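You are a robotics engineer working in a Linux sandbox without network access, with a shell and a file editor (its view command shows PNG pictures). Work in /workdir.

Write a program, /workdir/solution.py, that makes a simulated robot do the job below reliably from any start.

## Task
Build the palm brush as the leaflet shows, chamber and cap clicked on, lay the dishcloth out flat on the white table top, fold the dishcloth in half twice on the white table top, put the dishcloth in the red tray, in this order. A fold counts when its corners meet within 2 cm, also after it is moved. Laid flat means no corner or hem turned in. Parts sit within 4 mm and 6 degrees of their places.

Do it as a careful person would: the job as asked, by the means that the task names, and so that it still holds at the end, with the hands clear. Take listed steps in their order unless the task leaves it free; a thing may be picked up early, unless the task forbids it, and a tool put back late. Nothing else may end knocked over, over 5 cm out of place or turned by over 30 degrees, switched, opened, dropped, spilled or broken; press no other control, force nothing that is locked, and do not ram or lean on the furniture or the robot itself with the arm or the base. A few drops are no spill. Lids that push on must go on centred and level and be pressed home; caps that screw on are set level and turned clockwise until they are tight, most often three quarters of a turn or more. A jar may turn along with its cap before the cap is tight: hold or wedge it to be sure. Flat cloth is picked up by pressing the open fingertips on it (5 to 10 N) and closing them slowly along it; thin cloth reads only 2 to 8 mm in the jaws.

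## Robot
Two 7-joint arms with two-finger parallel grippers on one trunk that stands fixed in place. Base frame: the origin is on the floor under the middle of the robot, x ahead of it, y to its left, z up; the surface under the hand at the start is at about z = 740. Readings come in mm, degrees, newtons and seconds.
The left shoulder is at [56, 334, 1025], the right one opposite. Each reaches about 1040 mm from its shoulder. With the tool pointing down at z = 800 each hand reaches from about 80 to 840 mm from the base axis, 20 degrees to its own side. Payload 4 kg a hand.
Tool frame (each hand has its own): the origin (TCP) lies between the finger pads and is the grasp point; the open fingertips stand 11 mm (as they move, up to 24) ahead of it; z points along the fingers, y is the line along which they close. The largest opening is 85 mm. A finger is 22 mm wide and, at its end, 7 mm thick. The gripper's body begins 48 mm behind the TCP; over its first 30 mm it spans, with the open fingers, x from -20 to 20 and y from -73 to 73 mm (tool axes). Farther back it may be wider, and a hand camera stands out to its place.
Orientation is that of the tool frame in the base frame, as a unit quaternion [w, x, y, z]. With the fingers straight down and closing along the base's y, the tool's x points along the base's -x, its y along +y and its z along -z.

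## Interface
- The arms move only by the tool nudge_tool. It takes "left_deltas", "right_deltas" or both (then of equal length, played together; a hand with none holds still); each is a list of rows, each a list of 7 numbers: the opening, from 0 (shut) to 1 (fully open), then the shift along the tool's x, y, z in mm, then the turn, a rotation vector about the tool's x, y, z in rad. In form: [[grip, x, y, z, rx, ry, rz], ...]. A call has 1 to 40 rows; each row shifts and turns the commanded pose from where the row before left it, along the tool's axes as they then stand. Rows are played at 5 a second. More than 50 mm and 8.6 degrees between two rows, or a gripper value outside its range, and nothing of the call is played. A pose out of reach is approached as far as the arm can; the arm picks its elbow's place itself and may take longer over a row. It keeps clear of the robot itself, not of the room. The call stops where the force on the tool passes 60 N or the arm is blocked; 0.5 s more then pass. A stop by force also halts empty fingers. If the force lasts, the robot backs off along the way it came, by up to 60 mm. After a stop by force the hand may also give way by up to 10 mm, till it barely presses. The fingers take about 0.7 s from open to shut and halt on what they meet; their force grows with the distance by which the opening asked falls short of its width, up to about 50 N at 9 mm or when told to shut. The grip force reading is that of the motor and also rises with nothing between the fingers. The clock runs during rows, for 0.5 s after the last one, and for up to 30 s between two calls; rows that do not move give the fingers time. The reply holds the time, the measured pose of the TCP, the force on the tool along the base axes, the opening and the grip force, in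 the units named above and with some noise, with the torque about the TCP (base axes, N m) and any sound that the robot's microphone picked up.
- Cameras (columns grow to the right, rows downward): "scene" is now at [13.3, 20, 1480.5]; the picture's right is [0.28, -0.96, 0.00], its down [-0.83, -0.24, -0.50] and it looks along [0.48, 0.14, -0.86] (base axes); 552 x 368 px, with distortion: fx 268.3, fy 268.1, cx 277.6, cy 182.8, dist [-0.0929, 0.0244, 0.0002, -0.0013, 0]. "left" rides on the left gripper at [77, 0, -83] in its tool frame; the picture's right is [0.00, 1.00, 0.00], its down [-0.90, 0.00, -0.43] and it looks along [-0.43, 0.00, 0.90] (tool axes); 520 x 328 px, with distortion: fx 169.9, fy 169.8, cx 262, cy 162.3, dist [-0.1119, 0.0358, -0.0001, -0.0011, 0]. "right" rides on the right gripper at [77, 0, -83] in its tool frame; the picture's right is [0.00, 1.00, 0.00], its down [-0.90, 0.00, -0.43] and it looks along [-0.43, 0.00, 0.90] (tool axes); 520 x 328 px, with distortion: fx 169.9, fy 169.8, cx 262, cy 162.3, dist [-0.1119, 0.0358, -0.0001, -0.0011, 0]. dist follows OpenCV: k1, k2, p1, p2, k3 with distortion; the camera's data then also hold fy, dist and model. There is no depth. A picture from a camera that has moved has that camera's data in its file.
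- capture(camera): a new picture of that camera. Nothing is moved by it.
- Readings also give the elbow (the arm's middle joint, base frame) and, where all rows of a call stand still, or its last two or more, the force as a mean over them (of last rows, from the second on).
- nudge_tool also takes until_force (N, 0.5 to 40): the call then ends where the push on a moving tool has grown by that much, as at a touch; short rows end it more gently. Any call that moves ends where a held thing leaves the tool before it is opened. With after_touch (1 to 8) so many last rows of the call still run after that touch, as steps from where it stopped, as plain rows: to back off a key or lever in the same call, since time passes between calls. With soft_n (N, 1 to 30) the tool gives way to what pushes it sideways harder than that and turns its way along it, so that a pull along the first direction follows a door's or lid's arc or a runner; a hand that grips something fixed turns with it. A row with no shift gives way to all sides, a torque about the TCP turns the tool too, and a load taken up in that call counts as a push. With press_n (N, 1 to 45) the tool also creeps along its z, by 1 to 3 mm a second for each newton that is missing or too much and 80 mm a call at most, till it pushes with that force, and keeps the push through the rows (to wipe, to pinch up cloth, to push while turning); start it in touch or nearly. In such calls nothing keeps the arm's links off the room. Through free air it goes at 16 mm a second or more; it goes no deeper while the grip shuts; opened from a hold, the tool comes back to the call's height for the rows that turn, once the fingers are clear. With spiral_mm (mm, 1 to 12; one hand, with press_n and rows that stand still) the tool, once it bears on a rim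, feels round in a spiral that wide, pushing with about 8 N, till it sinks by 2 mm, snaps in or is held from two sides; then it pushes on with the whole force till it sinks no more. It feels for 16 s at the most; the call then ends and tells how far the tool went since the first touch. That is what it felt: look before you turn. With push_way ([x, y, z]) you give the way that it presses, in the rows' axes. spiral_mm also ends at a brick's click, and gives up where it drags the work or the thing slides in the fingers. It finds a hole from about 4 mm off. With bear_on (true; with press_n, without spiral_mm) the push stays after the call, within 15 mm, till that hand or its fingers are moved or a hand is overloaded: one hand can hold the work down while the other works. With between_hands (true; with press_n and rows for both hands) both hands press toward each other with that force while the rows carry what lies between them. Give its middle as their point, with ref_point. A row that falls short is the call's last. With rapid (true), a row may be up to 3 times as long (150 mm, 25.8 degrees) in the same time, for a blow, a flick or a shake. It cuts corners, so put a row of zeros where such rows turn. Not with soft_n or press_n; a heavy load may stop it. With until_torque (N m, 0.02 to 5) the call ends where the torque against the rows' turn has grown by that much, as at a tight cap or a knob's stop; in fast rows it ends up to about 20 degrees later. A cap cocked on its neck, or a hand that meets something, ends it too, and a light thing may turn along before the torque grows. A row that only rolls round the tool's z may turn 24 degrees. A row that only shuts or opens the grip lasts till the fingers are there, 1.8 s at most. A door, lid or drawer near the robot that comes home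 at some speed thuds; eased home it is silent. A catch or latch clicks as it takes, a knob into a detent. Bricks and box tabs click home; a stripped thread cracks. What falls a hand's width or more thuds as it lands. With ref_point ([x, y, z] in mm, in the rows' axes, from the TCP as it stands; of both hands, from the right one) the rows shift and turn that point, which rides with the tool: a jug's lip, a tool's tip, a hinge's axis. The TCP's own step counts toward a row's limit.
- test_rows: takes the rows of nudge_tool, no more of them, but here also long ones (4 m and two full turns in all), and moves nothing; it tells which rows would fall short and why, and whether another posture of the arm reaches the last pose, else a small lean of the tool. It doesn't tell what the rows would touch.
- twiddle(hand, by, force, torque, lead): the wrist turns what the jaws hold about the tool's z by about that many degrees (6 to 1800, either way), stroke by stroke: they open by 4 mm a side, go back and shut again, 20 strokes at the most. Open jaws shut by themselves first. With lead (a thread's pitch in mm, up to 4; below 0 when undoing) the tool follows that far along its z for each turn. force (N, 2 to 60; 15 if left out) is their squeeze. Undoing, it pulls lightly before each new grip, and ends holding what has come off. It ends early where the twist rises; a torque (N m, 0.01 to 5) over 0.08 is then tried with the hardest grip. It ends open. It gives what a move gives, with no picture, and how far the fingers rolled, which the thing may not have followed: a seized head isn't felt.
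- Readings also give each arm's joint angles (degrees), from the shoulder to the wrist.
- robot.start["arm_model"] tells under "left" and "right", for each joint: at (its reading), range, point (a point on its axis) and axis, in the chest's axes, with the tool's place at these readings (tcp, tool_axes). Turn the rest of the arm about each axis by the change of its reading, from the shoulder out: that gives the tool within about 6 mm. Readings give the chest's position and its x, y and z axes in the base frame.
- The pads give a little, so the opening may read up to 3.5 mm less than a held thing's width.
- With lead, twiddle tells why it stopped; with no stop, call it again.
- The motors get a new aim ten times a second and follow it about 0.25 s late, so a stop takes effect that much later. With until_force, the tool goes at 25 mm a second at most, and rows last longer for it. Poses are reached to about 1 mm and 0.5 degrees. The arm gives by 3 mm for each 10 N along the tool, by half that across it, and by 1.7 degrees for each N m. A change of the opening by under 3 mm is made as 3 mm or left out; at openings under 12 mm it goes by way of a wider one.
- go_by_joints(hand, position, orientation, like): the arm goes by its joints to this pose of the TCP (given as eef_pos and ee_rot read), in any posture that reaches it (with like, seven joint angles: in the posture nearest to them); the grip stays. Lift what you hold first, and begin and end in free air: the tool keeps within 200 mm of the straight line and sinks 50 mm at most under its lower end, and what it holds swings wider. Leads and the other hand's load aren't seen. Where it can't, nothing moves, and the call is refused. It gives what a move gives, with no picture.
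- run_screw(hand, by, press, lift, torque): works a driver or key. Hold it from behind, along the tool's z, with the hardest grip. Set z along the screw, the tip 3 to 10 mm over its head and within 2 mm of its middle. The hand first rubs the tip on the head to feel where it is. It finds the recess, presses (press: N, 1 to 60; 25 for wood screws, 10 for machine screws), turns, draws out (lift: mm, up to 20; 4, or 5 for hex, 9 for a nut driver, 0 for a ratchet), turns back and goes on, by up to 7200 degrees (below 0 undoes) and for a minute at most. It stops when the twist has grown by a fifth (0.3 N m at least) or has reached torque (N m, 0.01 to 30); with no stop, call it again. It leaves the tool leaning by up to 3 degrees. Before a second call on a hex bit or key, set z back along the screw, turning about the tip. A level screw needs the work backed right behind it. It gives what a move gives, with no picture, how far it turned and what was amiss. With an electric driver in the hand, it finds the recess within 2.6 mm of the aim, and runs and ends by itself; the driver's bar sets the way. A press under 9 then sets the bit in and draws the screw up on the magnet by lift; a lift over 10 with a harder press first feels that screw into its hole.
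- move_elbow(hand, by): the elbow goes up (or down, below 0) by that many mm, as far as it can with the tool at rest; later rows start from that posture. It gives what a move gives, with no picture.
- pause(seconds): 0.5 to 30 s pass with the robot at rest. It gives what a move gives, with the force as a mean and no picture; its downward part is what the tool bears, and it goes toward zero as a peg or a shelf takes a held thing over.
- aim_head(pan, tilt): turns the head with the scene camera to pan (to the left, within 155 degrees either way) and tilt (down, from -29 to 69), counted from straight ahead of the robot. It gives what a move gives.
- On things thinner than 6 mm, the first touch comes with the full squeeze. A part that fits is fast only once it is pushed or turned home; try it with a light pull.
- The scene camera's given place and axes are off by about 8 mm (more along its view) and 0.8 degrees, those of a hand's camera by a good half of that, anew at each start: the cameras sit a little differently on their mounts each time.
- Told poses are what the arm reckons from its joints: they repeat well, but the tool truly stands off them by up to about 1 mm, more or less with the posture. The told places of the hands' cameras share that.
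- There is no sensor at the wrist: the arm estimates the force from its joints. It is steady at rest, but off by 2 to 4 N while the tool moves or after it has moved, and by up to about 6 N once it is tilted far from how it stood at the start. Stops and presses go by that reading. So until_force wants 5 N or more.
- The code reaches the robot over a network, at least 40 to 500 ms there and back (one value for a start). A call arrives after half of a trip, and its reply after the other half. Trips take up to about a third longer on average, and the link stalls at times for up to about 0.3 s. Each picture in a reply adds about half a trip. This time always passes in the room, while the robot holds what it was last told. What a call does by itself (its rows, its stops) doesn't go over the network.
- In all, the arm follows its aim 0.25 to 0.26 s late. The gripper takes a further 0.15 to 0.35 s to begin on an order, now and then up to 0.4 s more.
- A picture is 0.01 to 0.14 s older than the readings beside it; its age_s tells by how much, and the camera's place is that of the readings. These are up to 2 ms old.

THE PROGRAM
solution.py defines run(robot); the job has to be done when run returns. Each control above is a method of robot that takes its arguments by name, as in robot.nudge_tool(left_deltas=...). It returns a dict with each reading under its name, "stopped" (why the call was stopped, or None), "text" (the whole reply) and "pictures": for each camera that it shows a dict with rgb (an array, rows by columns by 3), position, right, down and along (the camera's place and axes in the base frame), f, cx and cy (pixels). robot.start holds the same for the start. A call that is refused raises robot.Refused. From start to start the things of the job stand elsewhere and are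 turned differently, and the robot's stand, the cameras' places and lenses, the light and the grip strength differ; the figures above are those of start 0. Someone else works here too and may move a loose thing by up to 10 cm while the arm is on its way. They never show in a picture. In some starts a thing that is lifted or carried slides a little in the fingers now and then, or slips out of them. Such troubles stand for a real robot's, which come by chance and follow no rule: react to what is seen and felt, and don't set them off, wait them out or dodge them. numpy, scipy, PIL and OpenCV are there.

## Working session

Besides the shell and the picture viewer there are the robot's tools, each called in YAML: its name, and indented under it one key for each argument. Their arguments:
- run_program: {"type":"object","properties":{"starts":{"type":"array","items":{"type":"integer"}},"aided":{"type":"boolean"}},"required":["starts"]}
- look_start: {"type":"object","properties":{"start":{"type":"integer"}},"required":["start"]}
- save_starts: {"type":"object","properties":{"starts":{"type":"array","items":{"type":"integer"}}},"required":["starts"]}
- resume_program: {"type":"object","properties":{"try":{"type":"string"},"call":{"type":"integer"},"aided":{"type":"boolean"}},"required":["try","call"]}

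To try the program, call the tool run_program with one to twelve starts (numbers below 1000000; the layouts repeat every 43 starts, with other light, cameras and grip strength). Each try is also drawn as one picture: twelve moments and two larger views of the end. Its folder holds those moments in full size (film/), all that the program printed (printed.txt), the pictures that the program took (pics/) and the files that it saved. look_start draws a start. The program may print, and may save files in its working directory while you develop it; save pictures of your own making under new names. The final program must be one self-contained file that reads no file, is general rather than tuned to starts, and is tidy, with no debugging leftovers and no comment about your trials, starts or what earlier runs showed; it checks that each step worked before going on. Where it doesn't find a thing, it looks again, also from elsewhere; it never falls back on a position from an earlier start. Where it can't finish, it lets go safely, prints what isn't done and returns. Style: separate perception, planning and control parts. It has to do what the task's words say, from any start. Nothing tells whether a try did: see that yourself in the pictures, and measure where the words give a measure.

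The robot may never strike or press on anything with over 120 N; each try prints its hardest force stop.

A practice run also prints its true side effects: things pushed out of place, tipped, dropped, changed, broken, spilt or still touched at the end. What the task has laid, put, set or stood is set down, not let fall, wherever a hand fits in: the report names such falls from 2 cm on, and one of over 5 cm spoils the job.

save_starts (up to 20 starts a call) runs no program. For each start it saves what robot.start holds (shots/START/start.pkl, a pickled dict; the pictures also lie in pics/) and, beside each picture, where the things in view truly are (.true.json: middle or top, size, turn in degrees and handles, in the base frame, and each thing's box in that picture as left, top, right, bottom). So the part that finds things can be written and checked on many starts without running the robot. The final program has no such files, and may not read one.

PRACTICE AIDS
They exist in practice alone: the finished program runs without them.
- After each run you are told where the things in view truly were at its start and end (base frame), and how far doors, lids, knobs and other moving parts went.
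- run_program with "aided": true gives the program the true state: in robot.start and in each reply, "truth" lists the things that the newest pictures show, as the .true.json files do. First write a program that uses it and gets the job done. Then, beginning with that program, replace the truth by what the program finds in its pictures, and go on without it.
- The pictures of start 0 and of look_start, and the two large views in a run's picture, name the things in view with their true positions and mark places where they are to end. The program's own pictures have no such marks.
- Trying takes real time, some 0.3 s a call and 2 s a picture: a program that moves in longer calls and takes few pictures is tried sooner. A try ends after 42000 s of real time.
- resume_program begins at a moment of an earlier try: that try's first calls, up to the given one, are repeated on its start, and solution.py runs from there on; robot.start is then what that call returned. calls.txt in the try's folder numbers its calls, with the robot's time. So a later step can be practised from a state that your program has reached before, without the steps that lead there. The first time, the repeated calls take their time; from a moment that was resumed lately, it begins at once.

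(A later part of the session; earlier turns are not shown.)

```bash
cd /workdir && ls && wc -l f/*.py d/*.py
```

```text
d
f
mk
pics
runs
shots
solution.py
src
start0
tools
v
    42 f/00_head.py
   122 f/10_geometry.py
   148 f/20_view.py
    67 f/25_tray.py
   109 f/27_parts.py
   150 f/30_cloth.py
    90 f/50_reach.py
    43 f/52_brushplan.py
   286 f/54_clothplan.py
   186 f/60_control.py
    91 f/62_fingers.py
    82 f/70_job.py
   156 f/72_brush.py
   162 f/74_cloth.py
    16 f/80_run.py
    17 d/brush.py
    37 d/cloth.py
    36 d/common.py
    30 d/flat.py
    32 d/full.py
    67 d/fv.py
    21 d/pat.py
    20 d/post.py
     4 d/probe.py
    41 d/stat.py
    26 d/survey.py
     3 d/t1.py
     1 d/t2.py
     5 d/t3.py
     6 d/t4.py
     8 d/t5.py
     2 d/v.py
  2106 total
```

```bash
cd /workdir && cat f/74_cloth.py f/62_fingers.py
```

```text
class ClothFolder:
    """Spreads the dishcloth, folds it twice and lays it in the tray."""

    def __init__(self, arms, lookout, brush):
        self.arms, self.lookout, self.hands = arms, lookout, ClothHands(arms)
        table = lookout.search(find_table, "table")
        self.bench = Bench(table, lookout.search(find_tray, "tray"), brush)
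        self.expected = None  # where the cloth should be
        self.line = 90.0  # the heading of its frame
        self.folds = 0
        self.in_tray = False
        self.draws = 0  # since the cloth was last lifted
        self.hangs = 0  # by anything but two open corners

    def work(self):
        persist("slide the dishcloth", lambda: self.slide(self.locate()), 3, self.let_go)
        self.finish()

    def finish(self):
        """Look at the cloth and do the step that it calls for, until it lies folded in the tray."""
        for _ in range(30):
            try:
                cloth = self.survey()
                step = self.next_step(cloth)
                if step is None:
                    return
                step(cloth)
            except Trouble as trouble:
                report(f"dishcloth: {trouble}")
                self.let_go()
        raise Trouble("could not fold the dishcloth")

    def next_step(self, cloth):
        frame = cloth.frame(self.line)
        if frame.fits((283, 308), (283, 308), 14.5) and cloth.area > 0.96 * CLOTH_SIDE ** 2:
            return self.fold_once
        if self.folds == 1 and frame.fits((135, 165), (280, 315), 25):
            return self.fold_again
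        if self.folds == 2 and frame.fits((130, 175), (130, 175), 30):
            return None if self.in_tray else self.put_in_tray
        return self.spread

    # Looking

    def locate(self):
        return self.lookout.search(lambda view: find_cloth([view], self.bench.table, 3.0), "dishcloth")

    def survey(self):
        """Look at the cloth with both hands' cameras."""
        centre = self.locate().centre if self.expected is None else self.expected
        self.expected = None
        for z in (872, 900, 950):
            self.arms.fly(survey_poses(centre, z), over=872)
            cloth = find_cloth([self.arms.look(hand) for hand in HANDS], self.bench.table)
            if cloth and cloth.whole:
                self.expected = cloth.centre
                return cloth
            centre = (cloth or self.locate()).centre
        raise Trouble("the cloth is not wholly in view")

    def approach(self, poses, cloth):
        """Bring the open fingers down to the cloth and make sure that it still lies as it was seen."""
        self.arms.fly({hand: pose.raised(45) for hand, pose in poses.items()}, over=865)
        self.arms.move({hand: pose.raised(12) for hand, pose in poses.items()}, step=12.0)
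        now = find_cloth([self.arms.look(hand) for hand in HANDS], self.bench.table)
        if now is None or cloth.likeness(now) < 0.3:
            raise Trouble("the cloth has been moved")

    # Spreading

    def slide(self, cloth):
        goal = plan_slide(cloth, self.bench)
        self.arms.fly({"left": parked("left")})
        pose = Pose.at_tip(at_height(cloth.centre, TABLE_Z + 14), -90, width=40.0)
        self.hands.drag({"right": reaching("right", pose)}, {"right": goal - cloth.centre})
        self.expected = goal + [40, 0]

    def spread(self, cloth):
        """Hang the cloth by two open corners. Where it has none, draw some out, or else hang it by what sticks out."""
        self.folds, self.line = 0, 90.0
        for plan in plans_for_spreading(cloth, self.bench, clean=True):
            return self.hang(*plan)
        drawing = plan_drawing(cloth, self.bench) if self.draws < 2 else None
        if drawing:
            return self.draw_apart(cloth, *drawing)
        plans = list(itertools.islice(plans_for_spreading(cloth, self.bench, clean=False), 1 + self.hangs % 3))
        self.hangs += 1
        return self.hang(*plans[-1]) if plans else self.slide(cloth)

    def draw_apart(self, cloth, poses, shifts):
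        self.draws += 1
        self.hands.drag(poses, shifts)
        self.expected = cloth.centre + sum(shifts.values()) / 3

    def hang(self, pinches, hold):
        """Take the cloth up with both hands, let it hang and lay it out."""
        arms, hands = self.arms, self.hands
        lay = plan_lay(hold, SPREADING, self.bench)
        arms.fly({hand: pose.raised(50) for hand, pose in pinches.items()}, over=865)
        hands.pinch(pinches, 9)
        hands.check()
        arms.move({hand: reaching(hand, pose.spread(0).raised(110)) for hand, pose in pinches.items()}, step=20.0)
        hands.carry(replace(hold, middle=(hold.middle + lay.centre) / 2), lay)
        lay = hands.stretch(lay)
        hands.lay_down(lay)
        hands.unpinch({hand: unit(lay.hold.forward + toward(lay.hold.line) * SIDE[hand]) for hand in HANDS})
        self.draws = 0
        self.expected, self.line = lay.centre, lay.hold.line

    # Folding

    def lay(self, hold, lay, folds, thickness):
        """Lift the cloth, which then hangs with so many folds, and lay it down."""
        self.hands.check(thickness)
        self.folds = folds
        self.hands.carry(hold, lay, thickness)
        self.hands.lay_down(lay)
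        self.hands.leave(lay)
        self.expected, self.line = lay.centre, 90 + wrap(lay.hold.line - 90, 90)

    def fold_once(self, cloth):
        """Take the flat cloth by the middles of two opposite hems, so that it hangs doubled."""
        hold = hold_across(cloth.frame(90), WIDE_HOLD, (12, 12))
        pinches = hold.pinches(TABLE_Z + 8, 0, 40.0)
        self.approach(pinches, cloth)
        self.hands.pinch(pinches, 8)
        self.lay(hold, plan_lay(hold, FIRST_FOLD, self.bench), 1, 0.7)

    def fold_again(self, cloth):
        """Take the doubled cloth by the middles of its fold and of its open hems."""
        arms, hands = self.arms, self.hands
        hold = hold_across(cloth.frame(self.line), CLOSE_HOLD, (12, 16))
        spine, hems = hold.pinches(TABLE_Z + 8, 0, 40.0).values()
        self.approach({"left": spine, "right": hems.spread(80)}, cloth)
        hands.pinch({"left": spine}, 10)
        arms.rise(["left"], 20)
        hands.gather({"right": hems.spread(80)}, 8, 30.0)
        hands.clamp({"right": hems.spread(30).raised(2)})
        hands.shut(HANDS)
        self.lay(hold, plan_lay(hold, SECOND_FOLD, self.bench), 2, 1.2)

    def put_in_tray(self, cloth):
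        """Take the folded cloth by its last fold and lay it in the tray as it lay on the table."""
        hold = hold_at_spine(cloth.frame(self.line))
        self.approach(hold.astride(SPINE_BITE + 8), cloth)
        self.hands.sweep_up(hold, SPINE_BITE + 8)
        self.lay(hold, plan_into_tray(hold, self.bench.tray), 2, 1.2)
        self.in_tray = True

    def let_go(self):
        """Lay down what the hands still hold, and open them."""
        arms = self.arms
        high = [hand for hand in self.hands.holding() if arms.pose(hand).tip[2] > TABLE_Z + 60][-1:]
        free = [hand for hand in HANDS if hand not in high]
        arms.set_width(free, 35)
        arms.rise(free, 40)
        for hand in high:
            arms.fly({other: parked(other) for other in free})
            self.expected, self.folds, self.draws = self.bench.middle, 0, 0
            arms.rise([hand], TABLE_Z + 400 - arms.pose(hand).tip[2])
            arms.move(*plan_trail(hand, -50, self.bench), step=20.0)
            self.hands.unpinch({hand: toward(-50)})
class ClothHands:
    """What the fingers can do with cloth."""

    def __init__(self, arms):
        self.arms = arms

    def gather(self, poses, force, until):
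        """Press the open fingertips on the cloth and draw them together along it."""
        arms, width = self.arms, max(pose.width for pose in poses.values())
        arms.move(poses, step=12.0, within=25.0)
        arms.press(poses, force, [width] * 4 + [*np.arange(width - 7, until + 3.2, -7), until])

    def shut(self, hands):
        """Shut the fingers, anew where they stalled with little force."""
        arms = self.arms
        arms.set_width(hands, 0)
        for _ in range(2):
            weak = [hand for hand in hands if arms.squeeze(hand) < 25]
            if weak:
                arms.move({hand: arms.pose(hand).opened(arms.width(hand) + 3.2) for hand in weak})
                arms.set_width(weak, 0)

    def pinch(self, poses, force):
        self.gather(poses, force, 5.0)
        self.shut(list(poses))

    def clamp(self, poses):
        """Close on a standing fold without pressing on the table."""
        arms, width = self.arms, max(pose.width for pose in poses.values())
        arms.move(poses, step=15.0)
        widths = [*np.arange(width - 8, 10, -8), 0, 0, 0, 0]
        arms.move(*[{hand: pose.spread(width) for hand, pose in poses.items()} for width in widths])

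    def sweep_up(self, hold, width):
        """Pin the cloth with the hind fingers while the others sweep its edge up against them."""
        arms, shift = self.arms, -hold.forward * (width - 5) / 2
        arms.move(hold.astride(width), step=12.0, within=25.0)
        arms.press(HANDS, 8, [width] * 2 + [*np.linspace(width, 5, 12)], {hand: shift for hand in HANDS})
        self.shut(HANDS)

    def holding(self, thickness=0.7):
        return [hand for hand in HANDS if self.arms.asked_width[hand] == 0 and self.arms.width(hand) >= thickness]

    def check(self, thickness=0.7):
        if len(self.holding(thickness)) < 2:
            raise Trouble("a hand holds too little of the cloth")

    def tension(self, line):
        return float((self.arms.force("right") - self.arms.force("left"))[:2] @ toward(line)) / 2

    def stretch(self, lay):
        """Part the hands until the cloth between them is taut; return the lay with that span."""
        slack = self.tension(lay.hold.line)
        while lay.hold.span < WIDE_HOLD.span:
            span = min(lay.hold.span + (8 if lay.hold.span > 225 else 14), WIDE_HOLD.span)
            wider = replace(lay, hold=replace(lay.hold, span=span))
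            self.arms.move(*wider.stops(lay.stroke.down[:1]), within=20.0)
            if self.tension(lay.hold.line) - slack > 3.5:
                self.arms.move(*lay.stops(lay.stroke.down[:1]))
                break
            lay = wider
        return lay

    def carry(self, hold, lay, thickness=0.7):
        """Lift the cloth and bring it to the start of the lay."""
        way = lay.way_from(hold)
        self.arms.move(way[0], step=20.0)
        self.check(thickness)
        self.arms.move(*way[1:], step=25.0)
        self.check(thickness)

    def lay_down(self, lay):
        self.arms.move(*lay.stops(lay.stroke.down[1:]), step=15.0)

    def leave(self, lay):
        self.arms.set_width(HANDS, lay.stroke.opening)
        self.arms.move(*lay.stops(lay.stroke.away, lay.stroke.opening), step=12.0)

    def unpinch(self, outward):
        """Undo a pinch on the table: the inner fingers stay, the outer ones draw the corners flat."""
        widths = [0, 0, 0, *np.linspace(8, CORNER_BITE + CORNER_FLAP - 2, 10)]
        self.arms.press(outward, 7, widths, {hand: way * widths[-1] / 2 for hand, way in outward.items()})
        self.arms.rise(outward, 40)

    def drag(self, poses, shifts):
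        """Press on the cloth and slide it along the table."""
        arms, width = self.arms, max(pose.width for pose in poses.values())
        arms.fly({hand: reaching(hand, pose.tip_at(TABLE_Z + 75)) for hand, pose in poses.items()}, over=865)
        arms.move(poses, step=12.0, within=40.0)
        arms.press(poses, 5, [width] * (3 + math.ceil(max(map(norm, shifts.values())) / 12)), shifts)
        arms.rise(poses, 80)
```

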